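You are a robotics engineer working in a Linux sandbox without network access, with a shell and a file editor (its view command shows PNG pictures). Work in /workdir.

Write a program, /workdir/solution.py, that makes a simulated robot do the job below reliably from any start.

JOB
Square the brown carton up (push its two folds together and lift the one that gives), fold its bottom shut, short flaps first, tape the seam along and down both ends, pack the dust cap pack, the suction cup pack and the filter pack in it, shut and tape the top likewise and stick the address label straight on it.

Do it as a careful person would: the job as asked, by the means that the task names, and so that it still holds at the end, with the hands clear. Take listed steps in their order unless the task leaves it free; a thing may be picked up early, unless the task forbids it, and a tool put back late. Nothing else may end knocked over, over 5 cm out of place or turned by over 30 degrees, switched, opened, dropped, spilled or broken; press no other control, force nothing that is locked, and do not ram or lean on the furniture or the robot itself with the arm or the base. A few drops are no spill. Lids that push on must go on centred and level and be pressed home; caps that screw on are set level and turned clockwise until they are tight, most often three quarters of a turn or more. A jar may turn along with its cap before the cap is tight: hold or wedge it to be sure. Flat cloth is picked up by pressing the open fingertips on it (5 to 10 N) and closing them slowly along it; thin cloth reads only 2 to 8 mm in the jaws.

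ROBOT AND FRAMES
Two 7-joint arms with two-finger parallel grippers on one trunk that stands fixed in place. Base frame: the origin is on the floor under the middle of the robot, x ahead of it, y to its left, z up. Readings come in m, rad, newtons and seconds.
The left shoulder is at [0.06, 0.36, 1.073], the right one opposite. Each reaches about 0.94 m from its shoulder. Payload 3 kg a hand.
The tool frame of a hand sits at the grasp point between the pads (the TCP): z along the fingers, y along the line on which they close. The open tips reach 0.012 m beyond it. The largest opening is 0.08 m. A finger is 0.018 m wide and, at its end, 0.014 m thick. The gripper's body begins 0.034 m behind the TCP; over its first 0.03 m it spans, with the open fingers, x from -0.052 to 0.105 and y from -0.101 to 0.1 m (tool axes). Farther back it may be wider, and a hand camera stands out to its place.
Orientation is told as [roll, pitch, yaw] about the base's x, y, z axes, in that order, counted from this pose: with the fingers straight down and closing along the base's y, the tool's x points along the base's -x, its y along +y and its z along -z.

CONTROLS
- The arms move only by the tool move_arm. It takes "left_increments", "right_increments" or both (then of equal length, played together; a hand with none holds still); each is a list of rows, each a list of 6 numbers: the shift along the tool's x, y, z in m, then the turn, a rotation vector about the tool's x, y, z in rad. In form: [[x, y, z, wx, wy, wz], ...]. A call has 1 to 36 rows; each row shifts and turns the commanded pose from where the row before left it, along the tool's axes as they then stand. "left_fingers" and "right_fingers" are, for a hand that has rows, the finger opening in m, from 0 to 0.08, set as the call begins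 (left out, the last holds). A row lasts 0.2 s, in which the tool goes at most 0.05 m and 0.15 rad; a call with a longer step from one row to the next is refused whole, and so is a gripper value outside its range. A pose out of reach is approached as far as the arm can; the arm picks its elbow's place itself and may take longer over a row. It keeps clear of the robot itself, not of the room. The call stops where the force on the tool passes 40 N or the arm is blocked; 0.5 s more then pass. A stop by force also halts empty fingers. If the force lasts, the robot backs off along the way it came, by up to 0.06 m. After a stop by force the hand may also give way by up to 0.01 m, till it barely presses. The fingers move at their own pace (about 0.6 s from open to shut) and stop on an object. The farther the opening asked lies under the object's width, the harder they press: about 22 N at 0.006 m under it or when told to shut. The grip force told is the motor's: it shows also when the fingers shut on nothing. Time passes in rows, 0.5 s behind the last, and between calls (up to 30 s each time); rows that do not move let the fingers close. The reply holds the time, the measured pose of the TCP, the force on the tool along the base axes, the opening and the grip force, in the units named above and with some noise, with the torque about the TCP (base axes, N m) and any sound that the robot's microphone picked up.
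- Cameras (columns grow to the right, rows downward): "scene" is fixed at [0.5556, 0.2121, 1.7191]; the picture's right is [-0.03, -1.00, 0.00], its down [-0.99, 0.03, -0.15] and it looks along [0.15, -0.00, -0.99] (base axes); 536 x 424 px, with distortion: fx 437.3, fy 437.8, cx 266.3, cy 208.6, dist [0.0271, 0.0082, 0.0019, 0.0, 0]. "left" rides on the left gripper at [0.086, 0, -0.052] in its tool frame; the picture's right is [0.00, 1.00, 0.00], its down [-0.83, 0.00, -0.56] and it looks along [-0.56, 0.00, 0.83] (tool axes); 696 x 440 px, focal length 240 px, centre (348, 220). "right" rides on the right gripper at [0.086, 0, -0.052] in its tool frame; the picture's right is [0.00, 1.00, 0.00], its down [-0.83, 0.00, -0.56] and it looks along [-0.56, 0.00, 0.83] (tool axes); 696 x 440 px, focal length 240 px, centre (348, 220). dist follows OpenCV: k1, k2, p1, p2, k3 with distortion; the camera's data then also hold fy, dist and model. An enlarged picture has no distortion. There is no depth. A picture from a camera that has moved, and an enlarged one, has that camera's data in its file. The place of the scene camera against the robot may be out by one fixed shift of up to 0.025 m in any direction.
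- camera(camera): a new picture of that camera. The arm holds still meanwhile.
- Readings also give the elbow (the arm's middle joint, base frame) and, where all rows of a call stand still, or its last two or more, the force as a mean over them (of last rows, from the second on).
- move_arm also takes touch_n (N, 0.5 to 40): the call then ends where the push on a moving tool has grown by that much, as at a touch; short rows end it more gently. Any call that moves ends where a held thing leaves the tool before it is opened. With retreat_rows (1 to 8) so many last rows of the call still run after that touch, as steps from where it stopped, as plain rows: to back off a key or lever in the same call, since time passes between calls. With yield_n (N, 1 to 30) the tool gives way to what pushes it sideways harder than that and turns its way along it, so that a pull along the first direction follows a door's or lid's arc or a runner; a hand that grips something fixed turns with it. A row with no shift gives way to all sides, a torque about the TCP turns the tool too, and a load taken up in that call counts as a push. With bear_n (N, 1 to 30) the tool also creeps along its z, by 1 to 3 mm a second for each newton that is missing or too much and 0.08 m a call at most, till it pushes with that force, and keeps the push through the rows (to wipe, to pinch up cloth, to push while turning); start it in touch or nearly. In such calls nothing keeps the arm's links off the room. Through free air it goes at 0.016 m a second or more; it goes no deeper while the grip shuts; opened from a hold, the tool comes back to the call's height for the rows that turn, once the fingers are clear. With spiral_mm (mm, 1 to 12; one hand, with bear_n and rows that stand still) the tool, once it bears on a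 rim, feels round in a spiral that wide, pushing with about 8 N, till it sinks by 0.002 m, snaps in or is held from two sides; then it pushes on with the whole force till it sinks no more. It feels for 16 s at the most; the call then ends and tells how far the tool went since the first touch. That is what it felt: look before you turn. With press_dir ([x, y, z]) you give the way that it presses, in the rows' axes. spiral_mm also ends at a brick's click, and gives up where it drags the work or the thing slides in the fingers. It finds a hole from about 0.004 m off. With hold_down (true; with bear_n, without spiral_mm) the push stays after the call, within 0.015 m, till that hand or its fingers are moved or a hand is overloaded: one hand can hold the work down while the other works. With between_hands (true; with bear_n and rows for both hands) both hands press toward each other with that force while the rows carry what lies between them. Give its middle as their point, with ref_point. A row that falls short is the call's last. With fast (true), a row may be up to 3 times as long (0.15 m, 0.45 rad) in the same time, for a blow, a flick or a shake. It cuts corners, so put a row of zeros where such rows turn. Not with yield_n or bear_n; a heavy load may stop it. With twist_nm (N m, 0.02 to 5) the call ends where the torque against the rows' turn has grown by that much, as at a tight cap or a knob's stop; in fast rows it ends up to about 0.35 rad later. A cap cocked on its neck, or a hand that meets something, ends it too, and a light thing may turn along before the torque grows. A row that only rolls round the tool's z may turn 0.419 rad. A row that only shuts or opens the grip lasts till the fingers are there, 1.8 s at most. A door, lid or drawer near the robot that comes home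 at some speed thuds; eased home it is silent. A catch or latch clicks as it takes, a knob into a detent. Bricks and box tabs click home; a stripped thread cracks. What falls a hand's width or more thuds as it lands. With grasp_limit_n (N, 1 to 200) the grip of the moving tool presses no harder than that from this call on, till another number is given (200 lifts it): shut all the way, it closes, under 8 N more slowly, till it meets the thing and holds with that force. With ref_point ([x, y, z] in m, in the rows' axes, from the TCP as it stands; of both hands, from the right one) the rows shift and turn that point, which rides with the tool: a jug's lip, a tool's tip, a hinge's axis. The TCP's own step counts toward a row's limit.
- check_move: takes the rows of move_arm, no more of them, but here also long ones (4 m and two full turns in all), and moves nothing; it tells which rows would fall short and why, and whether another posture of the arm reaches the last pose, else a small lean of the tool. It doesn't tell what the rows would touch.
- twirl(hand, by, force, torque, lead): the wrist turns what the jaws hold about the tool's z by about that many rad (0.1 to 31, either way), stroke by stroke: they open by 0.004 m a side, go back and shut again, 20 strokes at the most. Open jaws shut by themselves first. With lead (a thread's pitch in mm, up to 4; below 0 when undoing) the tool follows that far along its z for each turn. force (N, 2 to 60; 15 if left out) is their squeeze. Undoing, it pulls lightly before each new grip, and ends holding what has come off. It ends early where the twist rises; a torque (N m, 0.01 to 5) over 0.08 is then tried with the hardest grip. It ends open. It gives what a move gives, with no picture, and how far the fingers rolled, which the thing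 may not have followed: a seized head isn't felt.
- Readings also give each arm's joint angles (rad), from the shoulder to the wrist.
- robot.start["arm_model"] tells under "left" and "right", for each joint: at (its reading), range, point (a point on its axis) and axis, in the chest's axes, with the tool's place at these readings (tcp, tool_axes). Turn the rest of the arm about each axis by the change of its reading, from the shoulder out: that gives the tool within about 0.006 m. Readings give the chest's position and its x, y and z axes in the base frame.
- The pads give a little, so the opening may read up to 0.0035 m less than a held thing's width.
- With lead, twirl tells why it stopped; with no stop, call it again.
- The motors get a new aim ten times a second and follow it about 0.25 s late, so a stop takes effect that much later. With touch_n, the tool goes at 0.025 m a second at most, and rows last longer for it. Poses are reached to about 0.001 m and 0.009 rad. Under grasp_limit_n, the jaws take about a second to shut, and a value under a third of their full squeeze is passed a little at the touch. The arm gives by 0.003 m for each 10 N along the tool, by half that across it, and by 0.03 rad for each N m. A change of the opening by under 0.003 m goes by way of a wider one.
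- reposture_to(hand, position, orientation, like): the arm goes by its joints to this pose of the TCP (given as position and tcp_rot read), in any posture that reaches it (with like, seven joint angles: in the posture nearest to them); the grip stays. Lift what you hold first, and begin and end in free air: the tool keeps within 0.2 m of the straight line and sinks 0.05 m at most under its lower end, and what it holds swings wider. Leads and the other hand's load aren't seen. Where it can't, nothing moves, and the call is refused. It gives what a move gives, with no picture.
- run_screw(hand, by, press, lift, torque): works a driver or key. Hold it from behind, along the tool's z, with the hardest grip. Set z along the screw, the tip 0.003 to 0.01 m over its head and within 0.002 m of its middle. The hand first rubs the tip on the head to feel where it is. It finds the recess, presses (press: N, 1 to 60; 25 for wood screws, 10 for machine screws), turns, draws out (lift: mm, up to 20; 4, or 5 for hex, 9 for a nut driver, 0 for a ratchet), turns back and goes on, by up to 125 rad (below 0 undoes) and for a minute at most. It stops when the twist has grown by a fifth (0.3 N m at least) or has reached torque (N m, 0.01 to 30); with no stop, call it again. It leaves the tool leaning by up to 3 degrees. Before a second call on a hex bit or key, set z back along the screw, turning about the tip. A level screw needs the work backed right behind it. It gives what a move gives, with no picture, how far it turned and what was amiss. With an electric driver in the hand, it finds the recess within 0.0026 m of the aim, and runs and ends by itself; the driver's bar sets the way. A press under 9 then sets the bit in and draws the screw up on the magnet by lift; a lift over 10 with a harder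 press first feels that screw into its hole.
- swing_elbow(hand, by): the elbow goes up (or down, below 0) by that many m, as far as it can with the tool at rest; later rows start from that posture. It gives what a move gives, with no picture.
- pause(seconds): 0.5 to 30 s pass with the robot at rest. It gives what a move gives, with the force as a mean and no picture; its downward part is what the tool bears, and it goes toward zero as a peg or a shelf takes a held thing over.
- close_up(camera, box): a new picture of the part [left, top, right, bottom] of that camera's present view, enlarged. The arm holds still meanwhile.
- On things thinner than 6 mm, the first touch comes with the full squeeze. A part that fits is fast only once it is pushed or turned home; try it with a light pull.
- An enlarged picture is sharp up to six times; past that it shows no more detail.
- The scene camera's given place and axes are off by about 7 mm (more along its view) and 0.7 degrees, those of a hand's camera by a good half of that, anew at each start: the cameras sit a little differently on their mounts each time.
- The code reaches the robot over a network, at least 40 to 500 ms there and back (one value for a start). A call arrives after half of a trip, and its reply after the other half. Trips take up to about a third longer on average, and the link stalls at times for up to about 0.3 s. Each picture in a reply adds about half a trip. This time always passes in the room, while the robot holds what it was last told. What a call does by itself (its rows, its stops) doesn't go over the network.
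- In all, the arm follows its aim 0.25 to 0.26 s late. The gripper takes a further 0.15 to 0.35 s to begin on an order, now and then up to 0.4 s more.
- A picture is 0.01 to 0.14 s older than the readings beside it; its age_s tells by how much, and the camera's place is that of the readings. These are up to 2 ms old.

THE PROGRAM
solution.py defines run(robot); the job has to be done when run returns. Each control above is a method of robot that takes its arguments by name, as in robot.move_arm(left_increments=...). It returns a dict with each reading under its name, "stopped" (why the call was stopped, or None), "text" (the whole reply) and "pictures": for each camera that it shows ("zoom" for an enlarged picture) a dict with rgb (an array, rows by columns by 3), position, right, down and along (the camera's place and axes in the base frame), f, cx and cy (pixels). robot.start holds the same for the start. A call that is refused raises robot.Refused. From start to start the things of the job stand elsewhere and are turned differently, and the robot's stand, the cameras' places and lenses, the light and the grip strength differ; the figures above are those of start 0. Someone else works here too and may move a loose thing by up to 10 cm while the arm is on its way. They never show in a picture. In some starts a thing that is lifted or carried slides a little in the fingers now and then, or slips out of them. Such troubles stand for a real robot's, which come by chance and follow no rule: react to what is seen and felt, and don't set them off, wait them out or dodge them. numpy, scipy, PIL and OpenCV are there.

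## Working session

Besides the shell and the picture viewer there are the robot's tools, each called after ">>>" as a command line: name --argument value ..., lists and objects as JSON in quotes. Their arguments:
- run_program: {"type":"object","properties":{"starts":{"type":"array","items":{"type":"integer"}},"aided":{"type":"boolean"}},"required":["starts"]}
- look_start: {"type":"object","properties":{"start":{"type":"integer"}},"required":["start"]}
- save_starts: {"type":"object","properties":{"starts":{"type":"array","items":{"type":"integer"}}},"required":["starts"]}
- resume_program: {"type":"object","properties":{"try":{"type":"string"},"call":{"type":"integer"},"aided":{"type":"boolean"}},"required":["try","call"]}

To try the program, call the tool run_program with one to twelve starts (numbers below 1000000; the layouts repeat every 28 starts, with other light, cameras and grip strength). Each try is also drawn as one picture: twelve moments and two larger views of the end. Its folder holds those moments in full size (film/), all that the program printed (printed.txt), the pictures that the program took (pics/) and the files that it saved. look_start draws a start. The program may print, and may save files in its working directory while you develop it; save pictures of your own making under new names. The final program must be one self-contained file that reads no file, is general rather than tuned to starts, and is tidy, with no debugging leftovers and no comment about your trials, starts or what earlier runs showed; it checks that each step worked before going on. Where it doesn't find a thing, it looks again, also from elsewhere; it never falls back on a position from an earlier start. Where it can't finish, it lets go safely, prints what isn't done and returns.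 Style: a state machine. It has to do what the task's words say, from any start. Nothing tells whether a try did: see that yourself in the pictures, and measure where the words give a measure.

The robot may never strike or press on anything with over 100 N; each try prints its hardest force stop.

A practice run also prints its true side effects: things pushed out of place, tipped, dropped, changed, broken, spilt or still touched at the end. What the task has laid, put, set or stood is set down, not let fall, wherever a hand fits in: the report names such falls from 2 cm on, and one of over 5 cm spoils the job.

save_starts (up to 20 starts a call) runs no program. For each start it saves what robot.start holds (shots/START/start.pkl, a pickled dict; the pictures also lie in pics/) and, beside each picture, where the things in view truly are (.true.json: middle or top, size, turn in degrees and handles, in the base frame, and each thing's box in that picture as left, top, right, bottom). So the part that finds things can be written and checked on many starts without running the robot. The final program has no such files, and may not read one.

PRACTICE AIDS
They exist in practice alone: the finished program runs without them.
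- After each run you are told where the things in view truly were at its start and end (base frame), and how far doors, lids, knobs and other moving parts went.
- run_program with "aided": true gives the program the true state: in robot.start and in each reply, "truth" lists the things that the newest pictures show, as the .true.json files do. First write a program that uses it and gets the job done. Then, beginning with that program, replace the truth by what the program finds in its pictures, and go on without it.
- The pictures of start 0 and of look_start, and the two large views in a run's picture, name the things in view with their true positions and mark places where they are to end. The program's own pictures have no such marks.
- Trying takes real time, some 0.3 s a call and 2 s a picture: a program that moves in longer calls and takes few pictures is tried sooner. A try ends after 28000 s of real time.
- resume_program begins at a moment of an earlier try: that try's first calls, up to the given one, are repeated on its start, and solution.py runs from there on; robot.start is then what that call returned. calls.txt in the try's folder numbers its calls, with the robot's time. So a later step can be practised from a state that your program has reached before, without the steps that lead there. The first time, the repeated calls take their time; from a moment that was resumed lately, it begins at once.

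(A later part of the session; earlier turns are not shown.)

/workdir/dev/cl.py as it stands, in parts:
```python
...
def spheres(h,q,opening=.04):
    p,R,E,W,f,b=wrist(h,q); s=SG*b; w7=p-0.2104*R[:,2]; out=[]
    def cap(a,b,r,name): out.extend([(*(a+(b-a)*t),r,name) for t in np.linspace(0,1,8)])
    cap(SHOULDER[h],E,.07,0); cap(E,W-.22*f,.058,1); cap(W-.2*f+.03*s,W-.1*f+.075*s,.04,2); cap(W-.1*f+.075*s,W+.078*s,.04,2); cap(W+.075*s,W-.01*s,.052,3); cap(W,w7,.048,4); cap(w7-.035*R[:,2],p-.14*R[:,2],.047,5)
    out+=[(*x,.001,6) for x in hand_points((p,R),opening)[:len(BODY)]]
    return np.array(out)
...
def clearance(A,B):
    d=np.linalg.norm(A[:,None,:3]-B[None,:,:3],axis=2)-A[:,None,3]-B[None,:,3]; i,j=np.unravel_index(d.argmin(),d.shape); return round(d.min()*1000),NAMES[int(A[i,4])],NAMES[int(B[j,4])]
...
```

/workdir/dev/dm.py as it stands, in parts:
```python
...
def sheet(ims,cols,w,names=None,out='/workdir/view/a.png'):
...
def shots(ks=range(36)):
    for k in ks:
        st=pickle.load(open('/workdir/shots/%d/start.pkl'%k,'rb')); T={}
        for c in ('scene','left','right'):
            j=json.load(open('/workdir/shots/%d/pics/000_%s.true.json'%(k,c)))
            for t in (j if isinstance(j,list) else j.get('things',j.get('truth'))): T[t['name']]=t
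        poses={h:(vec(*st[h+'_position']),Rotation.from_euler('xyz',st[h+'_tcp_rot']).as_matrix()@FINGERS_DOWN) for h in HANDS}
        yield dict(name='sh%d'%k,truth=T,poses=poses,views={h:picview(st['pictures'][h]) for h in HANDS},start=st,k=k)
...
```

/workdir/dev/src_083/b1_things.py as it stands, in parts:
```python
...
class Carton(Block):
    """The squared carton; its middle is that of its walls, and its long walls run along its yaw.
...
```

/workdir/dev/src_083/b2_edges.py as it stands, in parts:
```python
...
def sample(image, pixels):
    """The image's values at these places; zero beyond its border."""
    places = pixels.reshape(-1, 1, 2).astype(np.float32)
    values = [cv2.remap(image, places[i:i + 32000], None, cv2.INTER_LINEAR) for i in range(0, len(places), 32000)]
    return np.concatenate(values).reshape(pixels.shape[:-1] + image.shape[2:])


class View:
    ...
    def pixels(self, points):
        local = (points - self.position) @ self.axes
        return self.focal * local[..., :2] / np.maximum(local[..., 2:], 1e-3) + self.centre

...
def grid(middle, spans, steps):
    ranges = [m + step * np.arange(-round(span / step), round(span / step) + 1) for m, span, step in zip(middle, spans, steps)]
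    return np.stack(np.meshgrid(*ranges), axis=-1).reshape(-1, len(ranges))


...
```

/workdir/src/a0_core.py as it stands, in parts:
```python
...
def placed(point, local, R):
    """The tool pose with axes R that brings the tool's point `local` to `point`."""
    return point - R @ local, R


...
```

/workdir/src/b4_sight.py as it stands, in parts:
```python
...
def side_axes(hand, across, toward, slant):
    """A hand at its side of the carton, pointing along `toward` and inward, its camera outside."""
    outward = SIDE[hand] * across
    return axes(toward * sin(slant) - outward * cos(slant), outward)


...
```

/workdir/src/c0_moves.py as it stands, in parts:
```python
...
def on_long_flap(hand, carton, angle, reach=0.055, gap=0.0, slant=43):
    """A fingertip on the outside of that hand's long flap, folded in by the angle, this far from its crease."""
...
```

View /workdir/view/a.png

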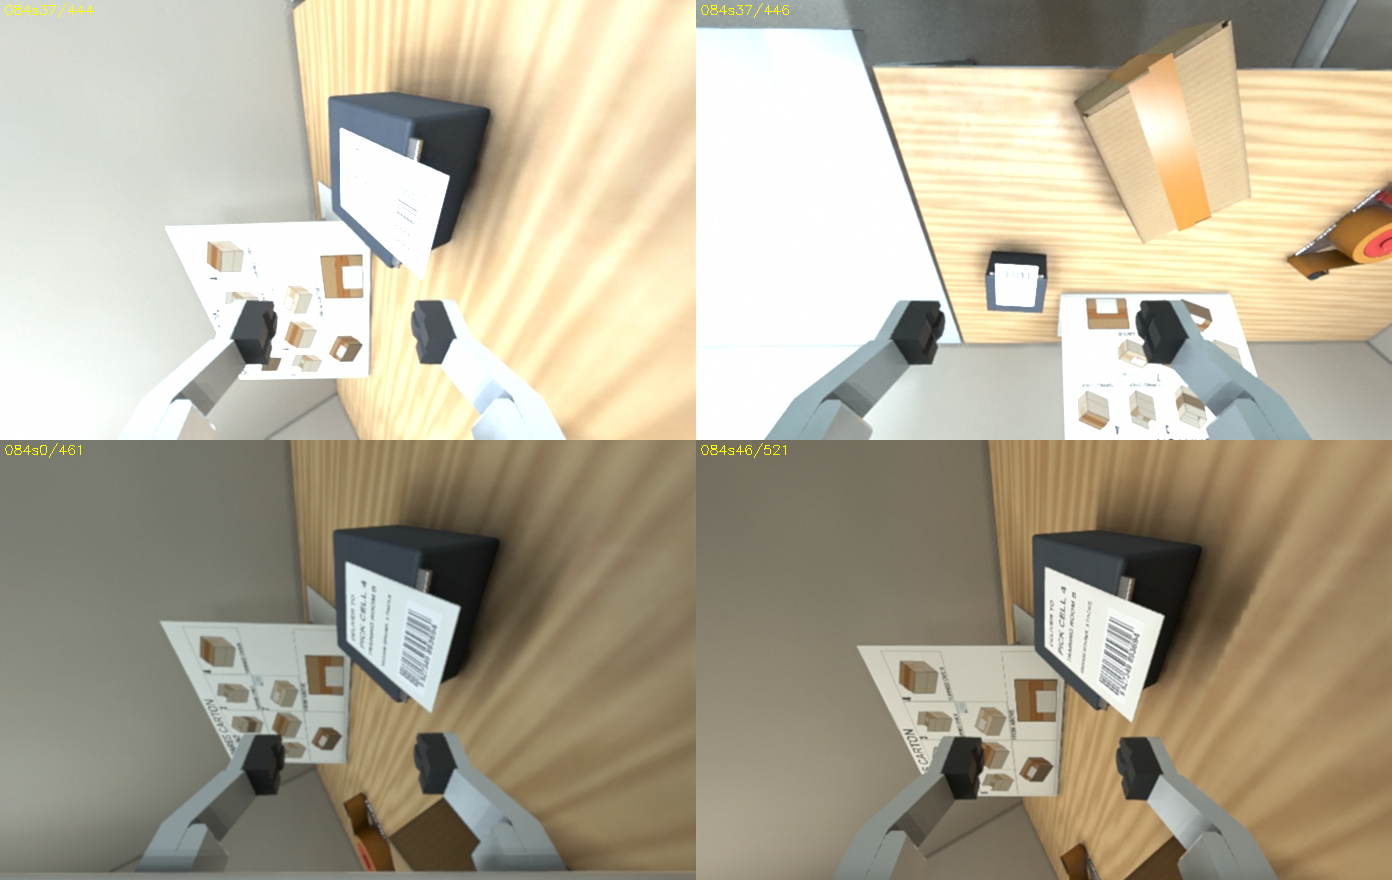

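```bash
cd /workdir; cat > /tmp/th.py <<'E'
import glob,re,sys,collections
for f in sorted(glob.glob('/workdir/runs/%s/log.txt'%sys.argv[1])):
    D=collections.defaultdict(list)
    for l in open(f):
        m=re.match(r'FIT #(\d+) (\w+)_in (.*?)(\d) \[.*?\] \S+ \[(.*?)\](.*)',l)
        if m:
            c=[float(x) for x in m[5].split()]; c=c[0] if len(c)==1 else min(c[0],2*c[1])
            k=m[2]+m[4]+('S' if int(m[1])<16 else '')
            D[k].append(c)
        m=re.match(r'FIT #(\d+) hold_in \[.*?\] \S+ (\S+)',l)
        if m: D['hold'].append(float(m[2]))
    print(f.split('/')[-2],' '.join('%s %.2f'%(k,min(v)) for k,v in sorted(D.items())))
E
python3 /tmp/th.py '08[34]*'; python3 - <<'E'
import sys; sys.path.insert(0,'/workdir/dev')
from dm import *
for d in shots():
    print(d['k'],*[(h,np.median(d['views'][h].rgb.reshape(-1,3),axis=0).astype(int),(d['views'][h].rgb.min(axis=2)>250).mean().round(2)) for h in HANDS])
E
```

```text
083_start0 carton2 0.23 flat1 0.28 flat2S 0.18 gun1S 0.60 label1S 0.40 pack1 0.35 pack3S 0.42
083_start29 carton1 0.21 carton2 0.16 flat1 0.27 flat2S 0.27 gun1 0.64 gun1S 0.58 label1S 0.49 pack1 0.32 pack3S 0.44
083_start30 carton1 0.20 carton2 0.16 flat1 0.27 flat2S 0.30 gun1 0.65 gun1S 0.51 label1S 0.50 pack1 0.37 pack3S 0.44
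083_start32 carton1 0.22 carton2 0.16 flat1 0.31 flat2S 0.27 gun1 0.68 gun1S 0.60 label1S 0.49 pack1 0.41 pack3S 0.41
083_start35 carton2 0.23 flat1 0.31 flat2S 0.31 gun1S 0.60 label1S 0.44 pack1 0.43 pack2 0.52 pack3S 0.37
083_start37 carton1 0.20 carton2 0.08 flat1 0.31 flat2S 0.31 gun1 0.68 gun1S 0.57 label1S 0.30 pack1 0.38 pack3S 0.39
083_start5 carton1 0.34 carton2 0.16 flat1 0.31 flat2S 0.29 gun1 0.59 gun1S 0.54 label1S 0.54 pack1 0.25 pack2 0.45 pack3S 0.52
083_start8 carton1 0.22 carton2 0.14 flat1 0.30 flat2S 0.31 gun1 0.63 gun1S 0.50 label1S 0.46 pack1 0.37 pack3S 0.46
084_start0 carton1 0.25 carton2 0.17 flat1 0.27 flat2S 0.19 gun1 0.65 gun1S 0.60 hold 0.34 label1 0.42 label1S 0.40 label2 0.25 pack1 0.33 pack3S 0.42
084_start30 carton1 0.25 carton2 0.16 flat1 0.28 flat2S 0.30 gun1 0.65 gun1S 0.50 hold 0.34 label1 0.48 label1S 0.50 label2 0.28 pack1 0.36 pack3S 0.44
084_start35 carton1 0.31 carton2 0.15 flat1 0.31 flat2S 0.32 gun1 0.66 gun1S 0.60 hold 0.37 label1 0.42 label1S 0.44 label2 0.24 pack1 0.32 pack3S 0.36
084_start37 carton1 0.35 carton2 0.17 flat1 0.30 flat2S 0.30 gun1 0.68 gun1S 0.57 hold 0.15 label1 0.23 label1S 0.30 pack1 0.38 pack3 0.41
084_start40 carton1 0.32 carton2 0.16 flat1 0.32 flat2S 0.33 gun1 0.66 gun1S 0.56 hold 0.35 label1 0.41 label1S 0.46 label2 0.23 pack1 0.29 pack2 0.51 pack3S 0.40
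084_start46 carton1 0.29 carton2 0.17 flat1 0.29 flat2S 0.23 gun1 0.67 gun1S 0.60 hold 0.36 label1 0.36 label1S 0.43 label2 0.32 pack1 0.26 pack2 0.26 pack3S 0.48
084_start5 carton2 0.19 flat1 0.31 flat2S 0.31 gun1S 0.54 label1S 0.54 pack1 0.40 pack3S 0.52
084_start8 carton1 0.29 carton2 0.15 flat1 0.30 flat2S 0.31 gun1 0.65 gun1S 0.49 hold 0.36 label1 0.43 label1S 0.47 label2 0.22 pack1 0.35 pack3S 0.46
0 ('left', array([103,  96,  80]), np.float64(0.0)) ('right', array([ 96, 100,  86]), np.float64(0.0))
1 ('left', array([171, 149, 114]), np.float64(0.01)) ('right', array([143, 118,  91]), np.float64(0.0))
2 ('left', array([119, 105,  82]), np.float64(0.0)) ('right', array([104,  98,  92]), np.float64(0.0))
3 ('left', array([104,  95,  79]), np.float64(0.0)) ('right', array([120, 109,  89]), np.float64(0.0))
4 ('left', array([116, 107,  85]), np.float64(0.0)) ('right', array([124, 120,  97]), np.float64(0.0))
5 ('left', array([110, 103,  86]), np.float64(0.0)) ('right', array([146, 117,  87]), np.float64(0.0))
6 ('left', array([106,  95,  76]), np.float64(0.0)) ('right', array([138, 122,  93]), np.float64(0.0))
7 ('left', array([106, 105,  88]), np.float64(0.0)) ('right', array([130, 135, 129]), np.float64(0.0))
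8 ('left', array([110, 106,  90]), np.float64(0.0)) ('right', array([116, 117, 110]), np.float64(0.0))
9 ('left', array([116, 108,  89]), np.float64(0.0)) ('right', array([108, 106, 102]), np.float64(0.0))
10 ('left', array([129, 107,  79]), np.float64(0.0)) ('right', array([152, 134, 110]), np.float64(0.0))
11 ('left', array([94, 95, 82]), np.float64(0.0)) ('right', array([102, 108, 107]), np.float64(0.0))
12 ('left', array([113, 107,  91]), np.float64(0.0)) ('right', array([148, 132, 109]), np.float64(0.0))
13 ('left', array([117, 107,  85]), np.float64(0.0)) ('right', array([160, 144, 108]), np.float64(0.0))
14 ('left', array([104, 102,  85]), np.float64(0.0)) ('right', array([97, 94, 91]), np.float64(0.0))
15 ('left', array([78, 77, 66]), np.float64(0.0)) ('right', array([117, 101,  83]), np.float64(0.0))
16 ('left', array([144, 132, 107]), np.float64(0.0)) ('right', array([130, 123, 114]), np.float64(0.0))
17 ('left', array([86, 84, 74]), np.float64(0.0)) ('right', array([132, 109,  90]), np.float64(0.0))
18 ('left', array([118, 115,  98]), np.float64(0.0)) ('right', array([173, 144, 109]), np.float64(0.0))
19 ('left', array([98, 95, 79]), np.float64(0.0)) ('right', array([125, 113,  95]), np.float64(0.0))
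20 ('left', array([138, 118,  89]), np.float64(0.0)) ('right', array([146, 141, 122]), np.float64(0.01))
21 ('left', array([98, 93, 75]), np.float64(0.0)) ('right', array([119, 109,  86]), np.float64(0.0))
22 ('left', array([93, 90, 69]), np.float64(0.0)) ('right', array([100, 100,  89]), np.float64(0.0))
23 ('left', array([131, 117,  89]), np.float64(0.0)) ('right', array([105, 101,  83]), np.float64(0.0))
24 ('left', array([91, 89, 77]), np.float64(0.0)) ('right', array([112, 113, 106]), np.float64(0.0))
25 ('left', array([81, 78, 63]), np.float64(0.0)) ('right', array([110, 104,  93]), np.float64(0.0))
26 ('left', array([117, 103,  77]), np.float64(0.0)) ('right', array([125, 119, 106]), np.float64(0.0))
27 ('left', array([110, 103,  79]), np.float64(0.0)) ('right', array([134, 124,  98]), np.float64(0.0))
28 ('left', array([100,  97,  80]), np.float64(0.0)) ('right', array([93, 91, 79]), np.float64(0.0))
29 ('left', array([102,  98,  80]), np.float64(0.0)) ('right', array([119, 120,  99]), np.float64(0.0))
30 ('left', array([90, 90, 79]), np.float64(0.0)) ('right', array([108, 103,  90]), np.float64(0.0))
31 ('left', array([107, 107,  92]), np.float64(0.0)) ('right', array([136, 136, 131]), np.float64(0.0))
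32 ('left', array([140, 120,  90]), np.float64(0.0)) ('right', array([164, 136, 103]), np.float64(0.0))
33 ('left', array([100,  95,  81]), np.float64(0.0)) ('right', array([105, 108,  96]), np.float64(0.0))
34 ('left', array([117, 105,  85]), np.float64(0.0)) ('right', array([115, 116, 112]), np.float64(0.0))
35 ('left', array([166, 139, 108]), np.float64(0.01)) ('right', array([108, 111, 107]), np.float64(0.0))
```

>>> save_starts --starts '[36,37,38,39,40,41,42,43,44,45,46,47,48,49,50,51,52,53,54,55]'

```text
shots/36: start.pkl, pics/000_scene.true.json, pics/000_right.true.json, pics/000_left.true.json
shots/37: start.pkl, pics/000_scene.true.json, pics/000_right.true.json, pics/000_left.true.json
shots/38: start.pkl, pics/000_scene.true.json, pics/000_right.true.json, pics/000_left.true.json
shots/39: start.pkl, pics/000_scene.true.json, pics/000_right.true.json, pics/000_left.true.json
shots/40: start.pkl, pics/000_scene.true.json, pics/000_right.true.json, pics/000_left.true.json
shots/41: start.pkl, pics/000_scene.true.json, pics/000_right.true.json, pics/000_left.true.json
shots/42: start.pkl, pics/000_scene.true.json, pics/000_right.true.json, pics/000_left.true.json
shots/43: start.pkl, pics/000_scene.true.json, pics/000_right.true.json, pics/000_left.true.json
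shots/44: start.pkl, pics/000_scene.true.json, pics/000_right.true.json, pics/000_left.true.json
shots/45: start.pkl, pics/000_scene.true.json, pics/000_right.true.json, pics/000_left.true.json
shots/46: start.pkl, pics/000_scene.true.json, pics/000_right.true.json, pics/000_left.true.json
shots/47: start.pkl, pics/000_scene.true.json, pics/000_right.true.json, pics/000_left.true.json
shots/48: start.pkl, pics/000_scene.true.json, pics/000_right.true.json, pics/000_left.true.json
shots/49: start.pkl, pics/000_scene.true.json, pics/000_right.true.json, pics/000_left.true.json
shots/50: start.pkl, pics/000_scene.true.json, pics/000_right.true.json, pics/000_left.true.json
shots/51: start.pkl, pics/000_scene.true.json, pics/000_right.true.json, pics/000_left.true.json
shots/52: start.pkl, pics/000_scene.true.json, pics/000_right.true.json, pics/000_left.true.json
shots/53: start.pkl, pics/000_scene.true.json, pics/000_right.true.json, pics/000_left.true.json
shots/54: start.pkl, pics/000_scene.true.json, pics/000_right.true.json, pics/000_left.true.json
shots/55: start.pkl, pics/000_scene.true.json, pics/000_right.true.json, pics/000_left.true.json
```

>>> save_starts --starts '[56,57,58,59,60,61,62,63,64,65,66,67,68,69,70,71,72,73,74,75]'

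```text
shots/56: start.pkl, pics/000_scene.true.json, pics/000_right.true.json, pics/000_left.true.json
shots/57: start.pkl, pics/000_scene.true.json, pics/000_right.true.json, pics/000_left.true.json
shots/58: start.pkl, pics/000_scene.true.json, pics/000_right.true.json, pics/000_left.true.json
shots/59: start.pkl, pics/000_scene.true.json, pics/000_right.true.json, pics/000_left.true.json
shots/60: start.pkl, pics/000_scene.true.json, pics/000_right.true.json, pics/000_left.true.json
shots/61: start.pkl, pics/000_scene.true.json, pics/000_right.true.json, pics/000_left.true.json
shots/62: start.pkl, pics/000_scene.true.json, pics/000_right.true.json, pics/000_left.true.json
shots/63: start.pkl, pics/000_scene.true.json, pics/000_right.true.json, pics/000_left.true.json
shots/64: start.pkl, pics/000_scene.true.json, pics/000_right.true.json, pics/000_left.true.json
shots/65: start.pkl, pics/000_scene.true.json, pics/000_right.true.json, pics/000_left.true.json
shots/66: start.pkl, pics/000_scene.true.json, pics/000_right.true.json, pics/000_left.true.json
shots/67: start.pkl, pics/000_scene.true.json, pics/000_right.true.json, pics/000_left.true.json
shots/68: start.pkl, pics/000_scene.true.json, pics/000_right.true.json, pics/000_left.true.json
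shots/69: start.pkl, pics/000_scene.true.json, pics/000_right.true.json, pics/000_left.true.json
shots/70: start.pkl, pics/000_scene.true.json, pics/000_right.true.json, pics/000_left.true.json
shots/71: start.pkl, pics/000_scene.true.json, pics/000_right.true.json, pics/000_left.true.json
shots/72: start.pkl, pics/000_scene.true.json, pics/000_right.true.json, pics/000_left.true.json
shots/73: start.pkl, pics/000_scene.true.json, pics/000_right.true.json, pics/000_left.true.json
shots/74: start.pkl, pics/000_scene.true.json, pics/000_right.true.json, pics/000_left.true.json
shots/75: start.pkl, pics/000_scene.true.json, pics/000_right.true.json, pics/000_left.true.json
```

```bash
cd /workdir; python3 - <<'E'
import sys; sys.path.insert(0,'/workdir/dev')
from dm import *
L=[]
for d in shots(range(76)):
    for h in HANDS:
        v=d['views'][h]; P=grid((0.75,0.3,TABLE),(0.12,0.4,0),(.01,.01,1)); px=v.pixels(P); ok=(px>0).all(1)&(px<(695,439)).all(1)
        c=np.median(sample(v.rgb.astype(np.float32),px[ok]),axis=0) if ok.sum()>50 else np.zeros(3)
        L.append((c.mean(),d['k'],h,c,v.rgb,(v.rgb.max(axis=2)>250).mean()))
L=[l for l in L if l[0]>0]; L.sort(key=lambda l:l[0])
for l in L[:5]+L[-12:]: print(l[1:4],round(l[5],2))
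sheet([l[4] for l in L[:3]+L[-9:]],4,348,['%d %s'%l[1:3] for l in L[:3]+L[-9:]])
E
```

```text
(22, 'right', array([106.961,  83.432,  65.662], dtype=float32)) 0.0
(65, 'right', array([110.096,  88.014,  61.125], dtype=float32)) 0.0
(59, 'right', array([117.26 ,  88.701,  58.664], dtype=float32)) 0.0
(30, 'right', array([107.252,  95.031,  73.281], dtype=float32)) 0.0
(3, 'right', array([115.079,  94.424,  68.342], dtype=float32)) 0.0
(45, 'left', array([177.492, 142.125, 103.57 ], dtype=float32)) 0.0
(67, 'left', array([176.91 , 146.008, 101.162], dtype=float32)) 0.0
(18, 'left', array([177.125, 147.506, 104.209], dtype=float32)) 0.0
(32, 'left', array([186.469, 146.219,  96.822], dtype=float32)) 0.01
(35, 'left', array([180.521, 150.062, 110.234], dtype=float32)) 0.01
(16, 'left', array([182.816, 150.445, 108.979], dtype=float32)) 0.01
(32, 'right', array([190.781, 151.125, 101.869], dtype=float32)) 0.01
(73, 'right', array([180.367, 155.466, 118.798], dtype=float32)) 0.01
(74, 'left', array([187.906, 159.473, 122.312], dtype=float32)) 0.01
(20, 'right', array([202.364, 161.885, 112.062], dtype=float32)) 0.03
(1, 'left', array([208.812, 171.188, 120.994], dtype=float32)) 0.05
(37, 'right', array([254.241, 237.087, 189.5  ], dtype=float32)) 0.43
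```

View /workdir/view/a.png

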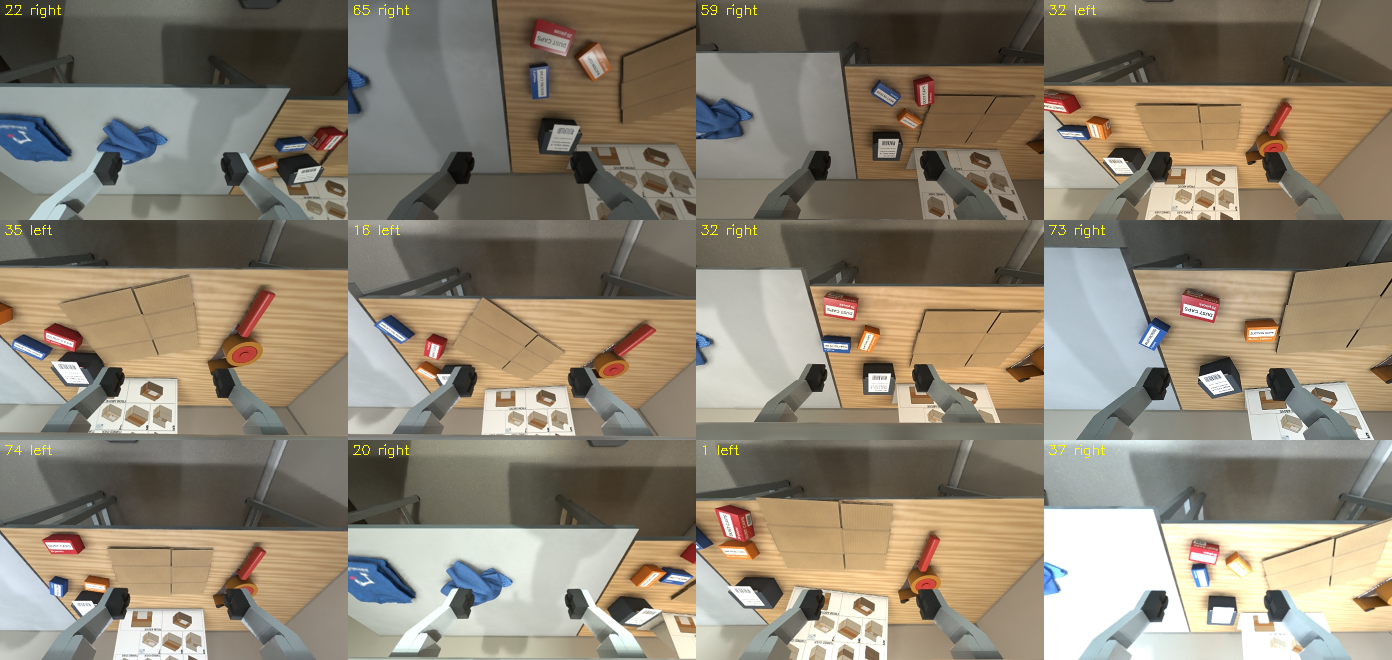

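```bash
cd /workdir; for s in 5 8 0; do echo "--- $s"; grep -E "cover_short_flaps|fold_long_flaps|take_seam" runs/084_start$s/log.txt | head -24 | sed -e 's/>_play//; s/^\(#[0-9]* \)[a-z_<>]*>\([a-z_]*>[a-z_]*\)/\1\2/; s/fold_short>//; s/fold_long>//' | cut -c1-230; done
```

```text
--- 5
#139 cover_short_flaps>take_seam_posture L(29 198 191) F(0.0 1.0 -0.3) g79.3 R(37 -119 206) F(-0.1 -0.6 -0.6) g1.7
#140 take_seam_posture>reposture reposture_to
#141 cover_short_flaps R(47 -111 133) F(-0.3 0.3 0.1) g1.7
#142 cover_short_flaps L(1 55 104) F(0.2 -0.4 0.1) g79.3
#143 cover_short_flaps L(0 58 58) F(-0.5 0.9 2.5) g79.4 {lbf=91 lw=87 rbf=92}
#144 cover_short_flaps R(47 -87 132) F(-0.4 -0.5 0.4) g2.0 {bbf=4 lbf=91 lw=87 rbf=91}
#145 cover_short_flaps bear_=10 R(47 -87 131) F(-1.4 -0.3 7.9) g2.4 {bbf=3 lbf=91 lw=87 rbf=91}
#146 cover_short_flaps bear_=10 R(47 -71 128) F(-2.4 -2.9 11.6) g2.4 {bbf=15 lbf=91 lw=87 rbf=91}
#147 cover_short_flaps bear_=10 R(47 -53 119) F(-2.1 -0.4 9.1) g2.4 {bbf=32 lbf=91 lw=88 rbf=91}
#148 cover_short_flaps L(0 57 184) F(-0.0 -1.2 0.1) g79.7 R(47 -53 118) F(-1.6 0.1 8.8) g2.1 {bbf=32 lbf=81 lw=87 rbf=88}
#149 fold_long_flaps L(53 107 112) F(0.3 -0.9 0.8) g30.0 R(47 -54 116) F(0.8 -1.8 5.1) g2.0 {bbf=32 ftf=2 lbf=81 lw=87 rbf=88}
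#150 fold_long_flaps R(51 -44 100) F(0.2 -3.2 5.8) g2.1 STOP stopped in row 18 (right hand): the force on the tool passed its limit {bbf=34 btf=-2 fbf=2 ftf=4 lbf=82 lw=88 rbf=88}
#176 shut_again>take_seam_posture L(30 199 191) F(0.4 1.3 0.0) g80.1 R(31 -118 206) F(0.1 0.5 -0.1) g2.5
#177 take_seam_posture>reposture reposture_to
#179 fold_long_flaps L(52 109 113) F(-0.1 0.6 0.6) g29.8
#180 fold_long_flaps L(54 112 111) F(-0.3 3.7 0.1) g29.7 R(48 -50 130) F(0.2 -3.1 5.6) g2.0 STOP stopped in row 8 (right hand): the force on the tool passed its limit  {bbf=18 lbf=73 lw=87 rbf=88}
#194 shut_again>take_seam_posture L(30 199 190) F(-0.3 0.4 0.4) g79.7 R(43 -118 207) F(1.0 0.2 -0.2) g1.9
#195 take_seam_posture>reposture reposture_to
#197 fold_long_flaps L(52 109 113) F(0.1 -0.2 0.5) g29.7
#198 fold_long_flaps R(49 -50 130) F(0.6 -3.3 5.6) g1.8 STOP stopped in row 8 (right hand): the force on the tool passed its limit  {bbf=18 lbf=73 lw=87 rbf=88}
#225 shut_again>take_seam_posture L(30 200 190) F(-0.0 1.4 0.5) g79.7 R(47 -116 207) F(0.9 0.2 0.6) g1.6
#226 take_seam_posture>reposture reposture_to
#228 fold_long_flaps L(53 109 111) F(-0.3 0.3 0.1) g29.9
#229 fold_long_flaps R(49 -50 131) F(1.6 -2.8 5.4) g1.5 STOP stopped in row 8 (right hand): the force on the tool passed its limit  {bbf=16 fbf=2 lbf=72 lw=88 rbf=87}
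--- 8
#141 cover_short_flaps>take_seam_posture L(31 199 192) F(-0.3 -0.3 0.6) g80.1 R(30 -120 206) F(0.1 0.5 -0.8) g2.0
#142 take_seam_posture>reposture reposture_to
#143 cover_short_flaps R(47 -111 133) F(0.9 -1.2 -0.9) g2.0
#144 cover_short_flaps L(-1 56 104) F(0.4 -0.3 -1.1) g80.1
#145 cover_short_flaps L(2 56 60) F(0.3 -0.7 1.0) g80.0 {lbf=90 lw=88 rbf=90}
#146 cover_short_flaps R(47 -87 133) F(1.1 0.4 1.6) g2.0
#147 cover_short_flaps bear_=10 R(47 -88 131) F(-0.4 -0.1 7.8) g2.4
#148 cover_short_flaps bear_=10 R(47 -71 129) F(-4.6 -1.8 11.9) g2.3 {bbf=12 lbf=89 lw=88 rbf=90}
#149 cover_short_flaps bear_=10 R(47 -58 123) F(-0.6 0.5 11.3) g2.2 REACH (row 6: the arm would meet the robot's body; short by 0.002 m and 0.0 rad) {bbf=25 lbf=89 lw=88 rbf=90}
#150 cover_short_flaps L(-2 57 186) F(0.0 0.4 0.8) g80.1 R(47 -58 122) F(-1.3 0.5 10.2) g2.1 {bbf=25 lbf=82 lw=89 rbf=86}
#151 fold_long_flaps L(55 107 113) F(-0.7 0.4 0.0) g29.4 R(47 -58 121) F(-0.7 0.9 8.5) g2.1 {bbf=26 lbf=82 lw=89 rbf=86}
#152 fold_long_flaps R(47 -30 65) F(-1.7 -0.3 8.5) g2.2 {bbf=90 btf=2 lbf=90 lw=90 rbf=90}
#153 fold_long_flaps bear_=12 R(47 -30 65) F(-3.2 -0.7 11.7) g2.2
#154 fold_long_flaps L(53 31 65) F(0.6 2.6 6.7) g29.4 R(47 -32 64) F(0.5 -2.4 11.2) g2.0 {bbf=90 btf=7 fbf=90 lbf=90 lw=90 rbf=90}
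#155 fold_long_flaps bear_=15 L(53 31 65) F(0.3 2.6 14.0) g29.4 R(47 -32 64) F(1.0 -2.3 11.0) g2.0
#156 fold_long_flaps bear_=5 L(53 34 64) F(-2.1 8.9 14.9) g29.4 R(47 -7 65) F(-0.4 -10.0 4.7) g48.8 {bbf=90 btf=4 fbf=90 ftf=3 lbf=90 lw=89 rbf=90}
#157 fold_long_flaps bear_=13 L(53 34 64) F(-1.7 8.9 14.4) g29.4 R(47 -7 65) F(-0.9 -8.7 11.6) g49.1
#158 fold_long_flaps L(51 30 77) F(0.8 -0.0 -0.4) g29.2 R(47 -3 65) F(-1.1 -1.4 13.2) g49.2 {bbf=90 fbf=90 ftf=6 lbf=90 lw=89 rbf=90}
#159 fold_long_flaps L(51 150 177) F(-0.2 0.0 0.0) g29.2 R(47 -2 64) F(-3.2 -1.8 15.0) g49.6
#392 cover_short_flaps>take_seam_posture L(28 198 186) F(0.5 -0.8 0.6) g80.0 R(34 -118 203) F(0.2 -0.7 -0.4) g1.7
#393 take_seam_posture>reposture reposture_to
#394 cover_short_flaps R(46 -112 131) F(0.3 -0.4 0.3) g1.7
#395 cover_short_flaps L(0 55 109) F(-0.4 1.3 0.3) g80.0
#396 cover_short_flaps L(1 54 59) F(-0.2 0.1 1.9) g79.9 {bbf=90 fbf=90 ftf=-42 lbf=90 ltf=90 lw=89 rbf=90 rtf=90}
--- 0
#168 cover_short_flaps>take_seam_posture L(28 200 193) F(-0.3 -0.1 0.0) g79.9 R(47 -116 209) F(0.1 0.8 0.9) g2.2
#169 take_seam_posture>reposture reposture_to
#170 cover_short_flaps R(48 -111 133) F(0.3 -0.5 0.2) g2.2
#171 cover_short_flaps L(1 55 105) F(0.1 0.5 0.1) g79.9
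#172 cover_short_flaps L(1 56 59) F(-1.1 -0.7 1.8) g79.6 {lbf=91 lw=88 rbf=91}
#173 cover_short_flaps L(1 57 59) F(-1.6 1.1 2.8) g79.8 R(47 -86 132) F(-0.4 -1.4 0.6) g1.8 {bbf=5 lbf=91 lw=88 rbf=91}
#174 cover_short_flaps bear_=10 R(47 -85 131) F(-0.9 -1.0 7.8) g2.1
#175 cover_short_flaps bear_=10 R(47 -69 128) F(0.2 -2.6 11.6) g1.9 {bbf=17 lbf=91 lw=88 rbf=91}
#176 cover_short_flaps bear_=10 L(1 57 60) F(-0.2 0.2 2.9) g79.8 R(47 -51 118) F(0.8 -0.4 9.2) g1.9 {bbf=34 lbf=90 lw=88 rbf=91}
#177 cover_short_flaps L(-1 56 185) F(-0.1 -0.3 0.0) g79.8 R(47 -50 117) F(-0.6 0.2 7.6) g1.9 {bbf=35 lbf=82 lw=88 rbf=88}
#178 fold_long_flaps L(53 109 112) F(0.5 0.4 1.3) g30.2 R(47 -51 116) F(0.9 -0.1 6.2) g1.9
#179 fold_long_flaps R(47 -31 65) F(-1.0 -1.2 6.0) g1.9 {bbf=90 btf=4 lbf=90 lw=87 rbf=90}
#180 fold_long_flaps bear_=12 R(47 -31 65) F(-0.6 0.7 10.9) g1.9
#181 fold_long_flaps L(53 31 65) F(-0.2 2.5 6.1) g30.2 R(48 -33 64) F(0.3 -2.4 11.4) g2.0 {bbf=90 btf=7 fbf=89 lbf=90 lw=87 rbf=90}
#182 fold_long_flaps bear_=15 L(53 31 64) F(-1.3 2.6 13.3) g30.5 R(48 -33 64) F(1.3 -1.9 11.4) g2.0 {bbf=90 btf=7 fbf=90 lbf=90 lw=87 rbf=90}
#183 fold_long_flaps bear_=5 L(53 33 65) F(-2.4 10.1 15.6) g30.1 R(47 -8 65) F(-0.5 -10.5 4.8) g49.8 {bbf=90 btf=5 fbf=90 ftf=2 lbf=90 lw=88 rbf=90}
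#184 fold_long_flaps bear_=13 L(53 34 65) F(-1.7 9.8 14.7) g30.1 R(47 -7 65) F(-3.0 -10.2 11.9) g49.8 {bbf=90 btf=4 fbf=90 ftf=2 lbf=90 lw=88 rbf=90}
#185 fold_long_flaps L(52 31 78) F(-1.0 0.6 -0.1) g30.1 R(47 -2 64) F(-1.5 -2.1 12.9) g49.8 {bbf=90 fbf=90 ftf=6 lbf=90 lw=88 rbf=90}
#186 fold_long_flaps L(51 149 179) F(-0.4 -1.3 -0.1) g30.1 R(47 -1 64) F(-1.4 -3.1 13.0) g50.2
#370 cover_short_flaps>take_seam_posture L(28 199 190) F(-0.2 0.1 0.0) g79.8 R(48 -115 208) F(-0.5 0.9 0.3) g1.0
#371 take_seam_posture>reposture reposture_to
#372 cover_short_flaps R(47 -113 133) F(0.6 -0.4 -0.3) g1.0
#373 cover_short_flaps L(1 57 105) F(0.2 0.2 -0.2) g79.8
#374 cover_short_flaps L(1 56 58) F(0.2 -0.1 1.8) g79.4 {bbf=90 fbf=90 ftf=-46 lbf=90 ltf=90 lw=88 rbf=90 rtf=91}
```

```bash
cd /workdir; cat dev/cl.py; cat dev/dry.py; cat dev/ed.py
```

```text
import sys; sys.path.insert(0,'/workdir/dev')
from kin import Kin, arms
from dv import *
K=arms()
def wrist(h,q):
    p,R,P,A=K[h].fk(q); a,b=A[4],A[5]; W=P[5]+b*((P[4]-P[5])@b); E=P[3]+A[3]*((W-P[3])@A[3]); f=a*np.sign(a@(W-E))
    return p,R,E,W,f,b
SG=None
def spheres(h,q,opening=.04):
    p,R,E,W,f,b=wrist(h,q); s=SG*b; w7=p-0.2104*R[:,2]; out=[]
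    def cap(a,b,r,name): out.extend([(*(a+(b-a)*t),r,name) for t in np.linspace(0,1,8)])
    cap(SHOULDER[h],E,.07,0); cap(E,W-.22*f,.058,1); cap(W-.2*f+.03*s,W-.1*f+.075*s,.04,2); cap(W-.1*f+.075*s,W+.078*s,.04,2); cap(W+.075*s,W-.01*s,.052,3); cap(W,w7,.048,4); cap(w7-.035*R[:,2],p-.14*R[:,2],.047,5)
    out+=[(*x,.001,6) for x in hand_points((p,R),opening)[:len(BODY)]]
    return np.array(out)
q=[0.913,1.007,-0.513,1.138,1.447,1.044,-1.749]; SG=np.sign(wrist('right',q)[5][2])
NAMES='upper fore link5 disc link6 link7 hand gunhandle gunroll gunfront'.split()
def gun_spheres(pose,hold=GUN_HOLD):
    L=[((u,0,0),.014,7) for u in np.linspace(0,.105,6)]+[((-.0715+.04*cos(a),.028+.04*sin(a),z),.013,8) for a in range(0,360,30) for z in(-.012,.018)]+[((x,y,z),.008,9) for x,y in((-.178,-.036),(-.137,-.036),(-.08,-.022),(-.02,-.008)) for z in(-.018,.026)]
    return np.array([(*(pose[0]+pose[1]@hold.point(vec(*x))),r,n) for x,r,n in L])
def clearance(A,B):
    d=np.linalg.norm(A[:,None,:3]-B[None,:,:3],axis=2)-A[:,None,3]-B[None,:,3]; i,j=np.unravel_index(d.argmin(),d.shape); return round(d.min()*1000),NAMES[int(A[i,4])],NAMES[int(B[j,4])]
def family(h,pose,q0,n=9,step=.22):
    "postures along the self-motion"
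    k=K[h]; q,e=k.ik(*pose,q0); out=[q] if e<1e-3 else []
    for sg in(1,-1):
        c=q.copy(); prev=None
        for i in range(n):
            p,R,P,A=k.fk(c); J=np.vstack([np.cross(A,p-P).T,A.T]); v=np.linalg.svd(J)[2][-1]; v*=np.sign(v@prev) if prev is not None else sg*np.sign(v[2]); prev=v
            c2,e=k.ik(*pose,np.clip(c+step*v,k.lo,k.hi))
            if e>1e-3 or np.linalg.norm(c2-c)<.05: break
            c=c2; out=out+[c] if sg>0 else [c]+out
    return out
from dv import *
import dv
from lays import layout
import warnings; warnings.simplefilter('ignore')
class DryRobot:
    class Refused(Exception): pass
    def __init__(s):
        s.near={}
        s.P={'left':[vec(.45,.45,1.05),down(0)],'right':[vec(.5,-.2,1.05),down(0)]}; s.g={'left':.08,'right':.08}; s.log=[]; s.tag=''; s.start=s.reply(); s.n=0
    def reply(s):
        r=dict(stopped=None,text='',time_s=0,arm_model={h:dict(range=[[-3,2.077]]) for h in HANDS})
        for h,(p,R) in s.P.items():
            r.update({h+'_position':list(p),h+'_tcp_rot':list(Rotation.from_matrix(R@FINGERS_DOWN).as_euler('xyz')),h+'_wrist_force':[0,3.,4.],h+'_finger_gap':s.g[h],h+'_wrist_torque':[0,0,0],h+'_grip_force':22,h+'_joint angles':[0]*7})
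        return r
    def reposture_to(s,hand,position,orientation,like):
        s.P[hand]=[vec(*position),Rotation.from_euler('xyz',orientation).as_matrix()@FINGERS_DOWN]; return s.reply()
    def move_arm(s,**k):
        s.n+=1; tr={h:[] for h in HANDS}
        for h in HANDS:
            s.g[h]=k.get(h+'_fingers',s.g[h])
            if s.g[h]==0: s.g[h]=0.021 if s.tag in('tape','fetch_gun','return_gun') else 0.05
            for row in k.get(h+'_increments',[]):
                assert np.linalg.norm(row[:3])<=.05 and np.linalg.norm(row[3:])<=.15,(s.tag,row)
                p,R=s.P[h]; s.P[h]=[p+R@row[:3],R@Rotation.from_rotvec(row[3:]).as_matrix()]; s.log.append((s.tag,h,*s.P[h],s.g[h])); tr[h].append(s.P[h])
        if s.near is not None:
            n=max(map(len,tr.values()))
            for i in range(n):
                a,b=[hand_points(tr[h][i] if tr[h] else s.P[h],s.g[h]) for h in HANDS]; d=np.linalg.norm(a[:,None]-b,axis=2).min()
                if d<s.near.get(s.tag,(9,))[0]: s.near[s.tag]=(round(d,3),s.n)
        return s.reply()
    def pause(s,**k): return s.reply()
class Dry(Job):
    def drag(s,w):
        d=min(b.gap_to(f) for f in w for b in s.obstacles()[:-1])
        if d<.005: print('drag clear',round(d,3))
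        super().drag(w)
    def view(s,*a): return View(np.zeros((4,4,3),np.uint8),Z,np.eye(3),1,np.zeros(2))
    def calibrate(s,h): pass
    def find_table(s,v): s.table=Table(s.L['edge'],s.L['right'],1.)
    def search(s,what,*a,**k):
        L=s.L; return {'flat carton':L['flat'],'label':Block(*L['label'],LABEL),'tape gun':L['gun'] or Block((.81,.71),-11,GUN),**L['packs']}[what]
    def track(s,what,guess,look,*a): look(guess); return guess
    def find_pack(s,n,h): return s.packs[n]
    def gun_hold(s): return GUN_HOLD
    def force(s,h):
        if s.robot.tag=='tape' and h=='left':
            C=s.carton; o=(s.point('left',GUN_HOLD.point(ROLLER))-C.middle)@C.axes; d=vec(o[0]-np.clip(o[0],-.114,.114),0,max(0,o[2]-.046)); n=np.linalg.norm(d)
            return C.axes@d/max(n,1e-6)*6 if n<.024 else 0*Z
        return super().force(h)
    def packs_in_carton(s,n): super().packs_in_carton(n); return True
    def label_straight(s,*a): return True
dv.tape_shows=lambda *a: True
dv.hold_in=lambda *a: (Hold(),1)
dv.handle_in=lambda *a: GUN_HOLD
dv.label_in=lambda v,g,s: (g,1)
def dry(k,check=True):
    r=DryRobot(); j=Dry(r); j.L=layout(k); state='survey'; out={}
    try:
        while state:
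            assert r.n<1200
            r.tag=state; n0=len(r.log); st=state; state=getattr(j,state)()
            if not check: continue
            obs=j.obstacles()[:-2]
            for tag,h,p,R,g in r.log[n0:]:
                o=out.setdefault((tag,h),[9,9]); o[0]=min(o[0],reach_left(h,(p,R)))
                if 'pack' not in tag and 'label' not in tag and 'align' not in tag: o[1]=min([o[1]]+[b.distance(hand_points((p,R),g)) for b in obs])
    except Trouble as e: print('TROUBLE',state,e)
    print(k,'calls',r.n,*['%s/%s reach %.3f'%(t,h[0],v[0]) for (t,h),v in out.items() if -1<v[0]<0.0],*['%s/%s clear %.3f'%(t,h[0],v[1]) for (t,h),v in out.items() if v[1]<0.015],sep='; ')
    print({k:v for k,v in r.near.items() if v[0]<.04}); return r,j
if __name__=='__main__':
    for k in map(int,sys.argv[1:]): t=time.time(); dry(k)
def sub(p,*pairs):
    p='/workdir/'+p; s=open(p).read()
    for a,b in pairs:
        assert a in s,(p,a)
        s=s.replace(a,b)
    open(p,'w').write(s)
```

```bash
cd /workdir; cat > /tmp/j1.py <<'E'
import sys; sys.path.insert(0,'/workdir/dev')
from cl import *
from dm import vw, vws
def joints(run,n):
    for l in open('/workdir/runs/%s/joints.txt'%run):
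        w=l.split()
        if w[0]=='#%d'%n: return np.array(w[3:10],float),np.array(w[12:19],float)
if __name__=='__main__':
  for run in sorted(glob.glob('/workdir/runs/084*')):
    run=run.split('/')[-1]; L=open('/workdir/runs/%s/log.txt'%run).read().split('\n')
    ns=[int(l.split()[0][1:]) for i,l in enumerate(L) if 'cover_short_flaps' in l and 'bear_=10' in l and 'bear_' not in L[i+1]]
    for n in ns:
        ql,qr=joints(run,n); print(run,n,clearance(spheres('left',ql,.08),spheres('right',qr,.002)),ql,qr,[l[l.find('R('):][:140] for l in L if l.startswith('#%d '%n)][0])
E
python3 /tmp/j1.py
```

```text
084_start0 176 (21, 'hand', 'hand') [-0.73  0.52  1.06  2.05 -0.67  1.1  -0.3 ] [ 0.41  0.9   0.31  1.12  0.5   0.88 -1.4 ] R(47 -51 118) F(0.8 -0.4 9.2) g1.9 {bbf=34 lbf=90 lw=88 rbf=91}
084_start0 378 (21, 'hand', 'hand') [-0.52  0.57  0.79  2.08 -0.7   0.93 -0.3 ] [ 0.53  0.97  0.13  1.12  0.72  0.83 -1.52] R(48 -51 120) F(-1.4 0.4 9.7) g1.0 {bbf=90 btf=32 fbf=90 ftf=-46 lbf=90 ltf=90 lw=88 rbf=90 rtf=91}
084_start30 126 (13, 'hand', 'hand') [-1.86 -0.53  2.07  2.09  0.38  0.98 -1.02] [ 0.47  0.86  0.22  1.15  0.6   0.9  -1.44] R(46 -52 122) F(-0.2 -0.5 8.8) g2.9 {bbf=30 lbf=90 lw=88 rbf=91}
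084_start30 343 (16, 'link7', 'hand') [-0.61  0.64  0.9   2.06 -0.8   0.99 -0.25] [ 0.51  0.96  0.17  1.13  0.68  0.82 -1.52] R(46 -51 123) F(-0.7 -0.3 10.4) g2.7 {bbf=90 btf=30 fbf=90 ftf=-46 lbf=90 ltf=91 lw=88 rbf=90 rtf=91}
084_start35 126 (16, 'hand', 'hand') [-2.02 -0.42  2.24  2.1   0.22  0.94 -0.92] [ 0.41  0.89  0.32  1.13  0.5   0.87 -1.39] R(48 -51 119) F(0.4 0.4 10.0) g1.3 {bbf=33 lbf=92 lw=90 rbf=92}
084_start35 352 (24, 'hand', 'hand') [-0.28  0.47  0.53  2.11 -0.52  0.84 -0.42] [ 0.53  0.96  0.13  1.14  0.71  0.82 -1.52] R(48 -53 121) F(-2.0 0.2 9.4) g2.8 {bbf=90 btf=30 fbf=90 ftf=-45 lbf=90 ltf=90 lw=90 rbf=90 rtf=90}
084_start37 142 (13, 'hand', 'hand') [-2.06 -0.4   2.29  2.08  0.19  0.94 -0.9 ] [ 0.4   0.88  0.32  1.14  0.5   0.87 -1.39] R(48 -53 121) F(0.1 0.3 11.1) g1.3 {bbf=30 lbf=90 lw=88 rbf=90}
084_start37 362 (21, 'hand', 'hand') [-0.01  0.44  0.26  2.08 -0.36  0.82 -0.52] [ 0.48  1.    0.2   1.09  0.64  0.83 -1.49] R(48 -53 121) F(-1.0 0.3 10.5) g1.1 {bbf=90 btf=29 fbf=90 ftf=-46 lbf=90 ltf=91 lw=88 rbf=90 rtf=91}
084_start40 152 (21, 'hand', 'hand') [-1.87 -0.54  2.07  2.08  0.39  0.98 -1.04] [ 0.49  0.86  0.17  1.14  0.64  0.9  -1.45] R(47 -55 121) F(-1.8 -1.5 8.5) g2.3 {bbf=31 lbf=91 lw=89 rbf=91}
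084_start40 371 (16, 'hand', 'hand') [-0.58  0.63  0.86  2.05 -0.77  0.98 -0.26] [ 0.52  0.99  0.16  1.09  0.67  0.84 -1.5 ] R(48 -54 123) F(-0.6 -0.4 11.0) g2.2 {bbf=90 btf=29 fbf=90 ftf=-46 lbf=90 ltf=92 lw=89 rbf=90 rtf=92}
084_start46 163 (10, 'hand', 'hand') [-0.7   0.52  1.04  2.05 -0.66  1.1  -0.3 ] [ 0.42  0.92  0.31  1.09  0.5   0.9  -1.4 ] R(51 -50 119) F(-1.5 -0.3 8.9) g2.0 {bbf=34 btf=2 lbf=92 lw=89 rbf=92}
084_start46 440 (18, 'hand', 'hand') [-0.18  0.45  0.43  2.1  -0.46  0.83 -0.44] [ 0.51  0.99  0.17  1.09  0.67  0.84 -1.51] R(48 -53 120) F(-1.7 -0.0 10.3) g1.8 {bbf=90 btf=31 fbf=90 ftf=-46 lbf=90 ltf=91 lw=89 rbf=90 rtf=91}
084_start5 147 (23, 'hand', 'hand') [-0.47  0.62  0.89  1.82 -0.66  1.18 -0.32] [ 0.35  1.01  0.31  0.92  0.46  1.   -1.39] R(47 -53 119) F(-2.1 -0.4 9.1) g2.4 {bbf=32 lbf=91 lw=88 rbf=91}
084_start8 149 (26, 'link7', 'hand') [-1.91 -0.79  2.04  1.82  0.6   1.15 -1.09] [ 0.49  1.01  0.02  0.85  0.72  1.11 -1.48] R(47 -58 123) F(-0.6 0.5 11.3) g2.2 REACH (row 6: the arm would meet the robot's body; short by 0.002 m and 0.0 rad) {bbf=25 lbf=89 lw=88 rb
084_start8 400 (15, 'hand', 'hand') [-0.02  0.58  0.34  1.85 -0.4   0.94 -0.45] [ 0.42  1.14  0.22  0.82  0.55  0.99 -1.47] R(49 -53 122) F(1.6 0.1 9.1) g1.5 {bbf=90 btf=31 fbf=90 ftf=-42 lbf=90 ltf=90 lw=89 rbf=90 rtf=90}
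```

```bash
cd /workdir; cat > /tmp/j2.py <<'E'
import sys; sys.path.insert(0,'/tmp')
from j1 import *
def case(run,n,st,spot):
    ql,qr=joints(run,n); C=Carton(spot,32,st); out=[]
    for la,ls in ((.05,102),(.055,102)):
        pl=placed(C.at(0,la,SHORT_CREASE),UPPER_EDGE,side_axes('left',C.across,-Z,ls)); l,e=K['left'].ik(*pl,ql); A=spheres('left',l,.08)
        row=[]
        for a,sl,re_ in ((17,50,FLAP),(31,50,FLAP),(31,44,FLAP),(46,40,.07),(46,36,.07),(46,32,.07),(46,36,.062),(50,34,.066)):
            r,e=K['right'].ik(*on_long_flap('right',C,a,re_,0,sl),qr); B=spheres('right',r,.002)
            row.append('%d/%d'%(clearance(A[A[:,4]==6],B[B[:,4]==6])[0],min(clearance(A[A[:,4]<6],B)[0],clearance(A,B[B[:,4]<6])[0])))
        print(run,n,la,*row,r.round(2))
case('084_start8',149,UPENDED,(.675,.15)); case('084_start8',400,UPRIGHT,(.675,.15)); case('084_start0',176,UPENDED,(.625,.19)); case('084_start30',343,UPRIGHT,(.625,.19))
E
python3 /tmp/j2.py
```

```text
084_start8 149 0.05 34/30 17/19 22/24 17/23 18/27 20/31 20/34 16/31 [ 0.39  0.99  0.19  1.02  0.95  0.98 -1.72]
084_start8 149 0.055 39/34 22/23 26/28 20/28 22/32 24/36 25/38 21/35 [ 0.39  0.99  0.19  1.02  0.95  0.98 -1.72]
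084_start8 400 0.05 34/30 17/19 22/24 17/23 18/27 20/31 20/34 16/31 [ 0.28  1.14  0.41  0.99  0.76  0.87 -1.75]
084_start8 400 0.055 39/34 22/23 26/28 20/28 22/32 24/36 25/38 21/35 [ 0.28  1.14  0.41  0.99  0.76  0.87 -1.75]
084_start0 176 0.05 34/30 17/19 22/24 17/23 18/27 20/31 20/34 16/31 [ 0.26  0.94  0.51  1.23  0.74  0.76 -1.68]
084_start0 176 0.055 39/34 22/23 26/28 20/28 22/32 24/36 25/38 21/35 [ 0.26  0.94  0.51  1.23  0.74  0.76 -1.68]
084_start30 343 0.05 34/30 17/19 22/24 17/23 18/27 20/31 20/34 16/31 [ 0.36  1.03  0.37  1.18  0.9   0.76 -1.82]
084_start30 343 0.055 39/34 22/23 26/28 20/28 22/32 24/36 25/38 21/35 [ 0.36  1.03  0.37  1.18  0.9   0.76 -1.82]
```

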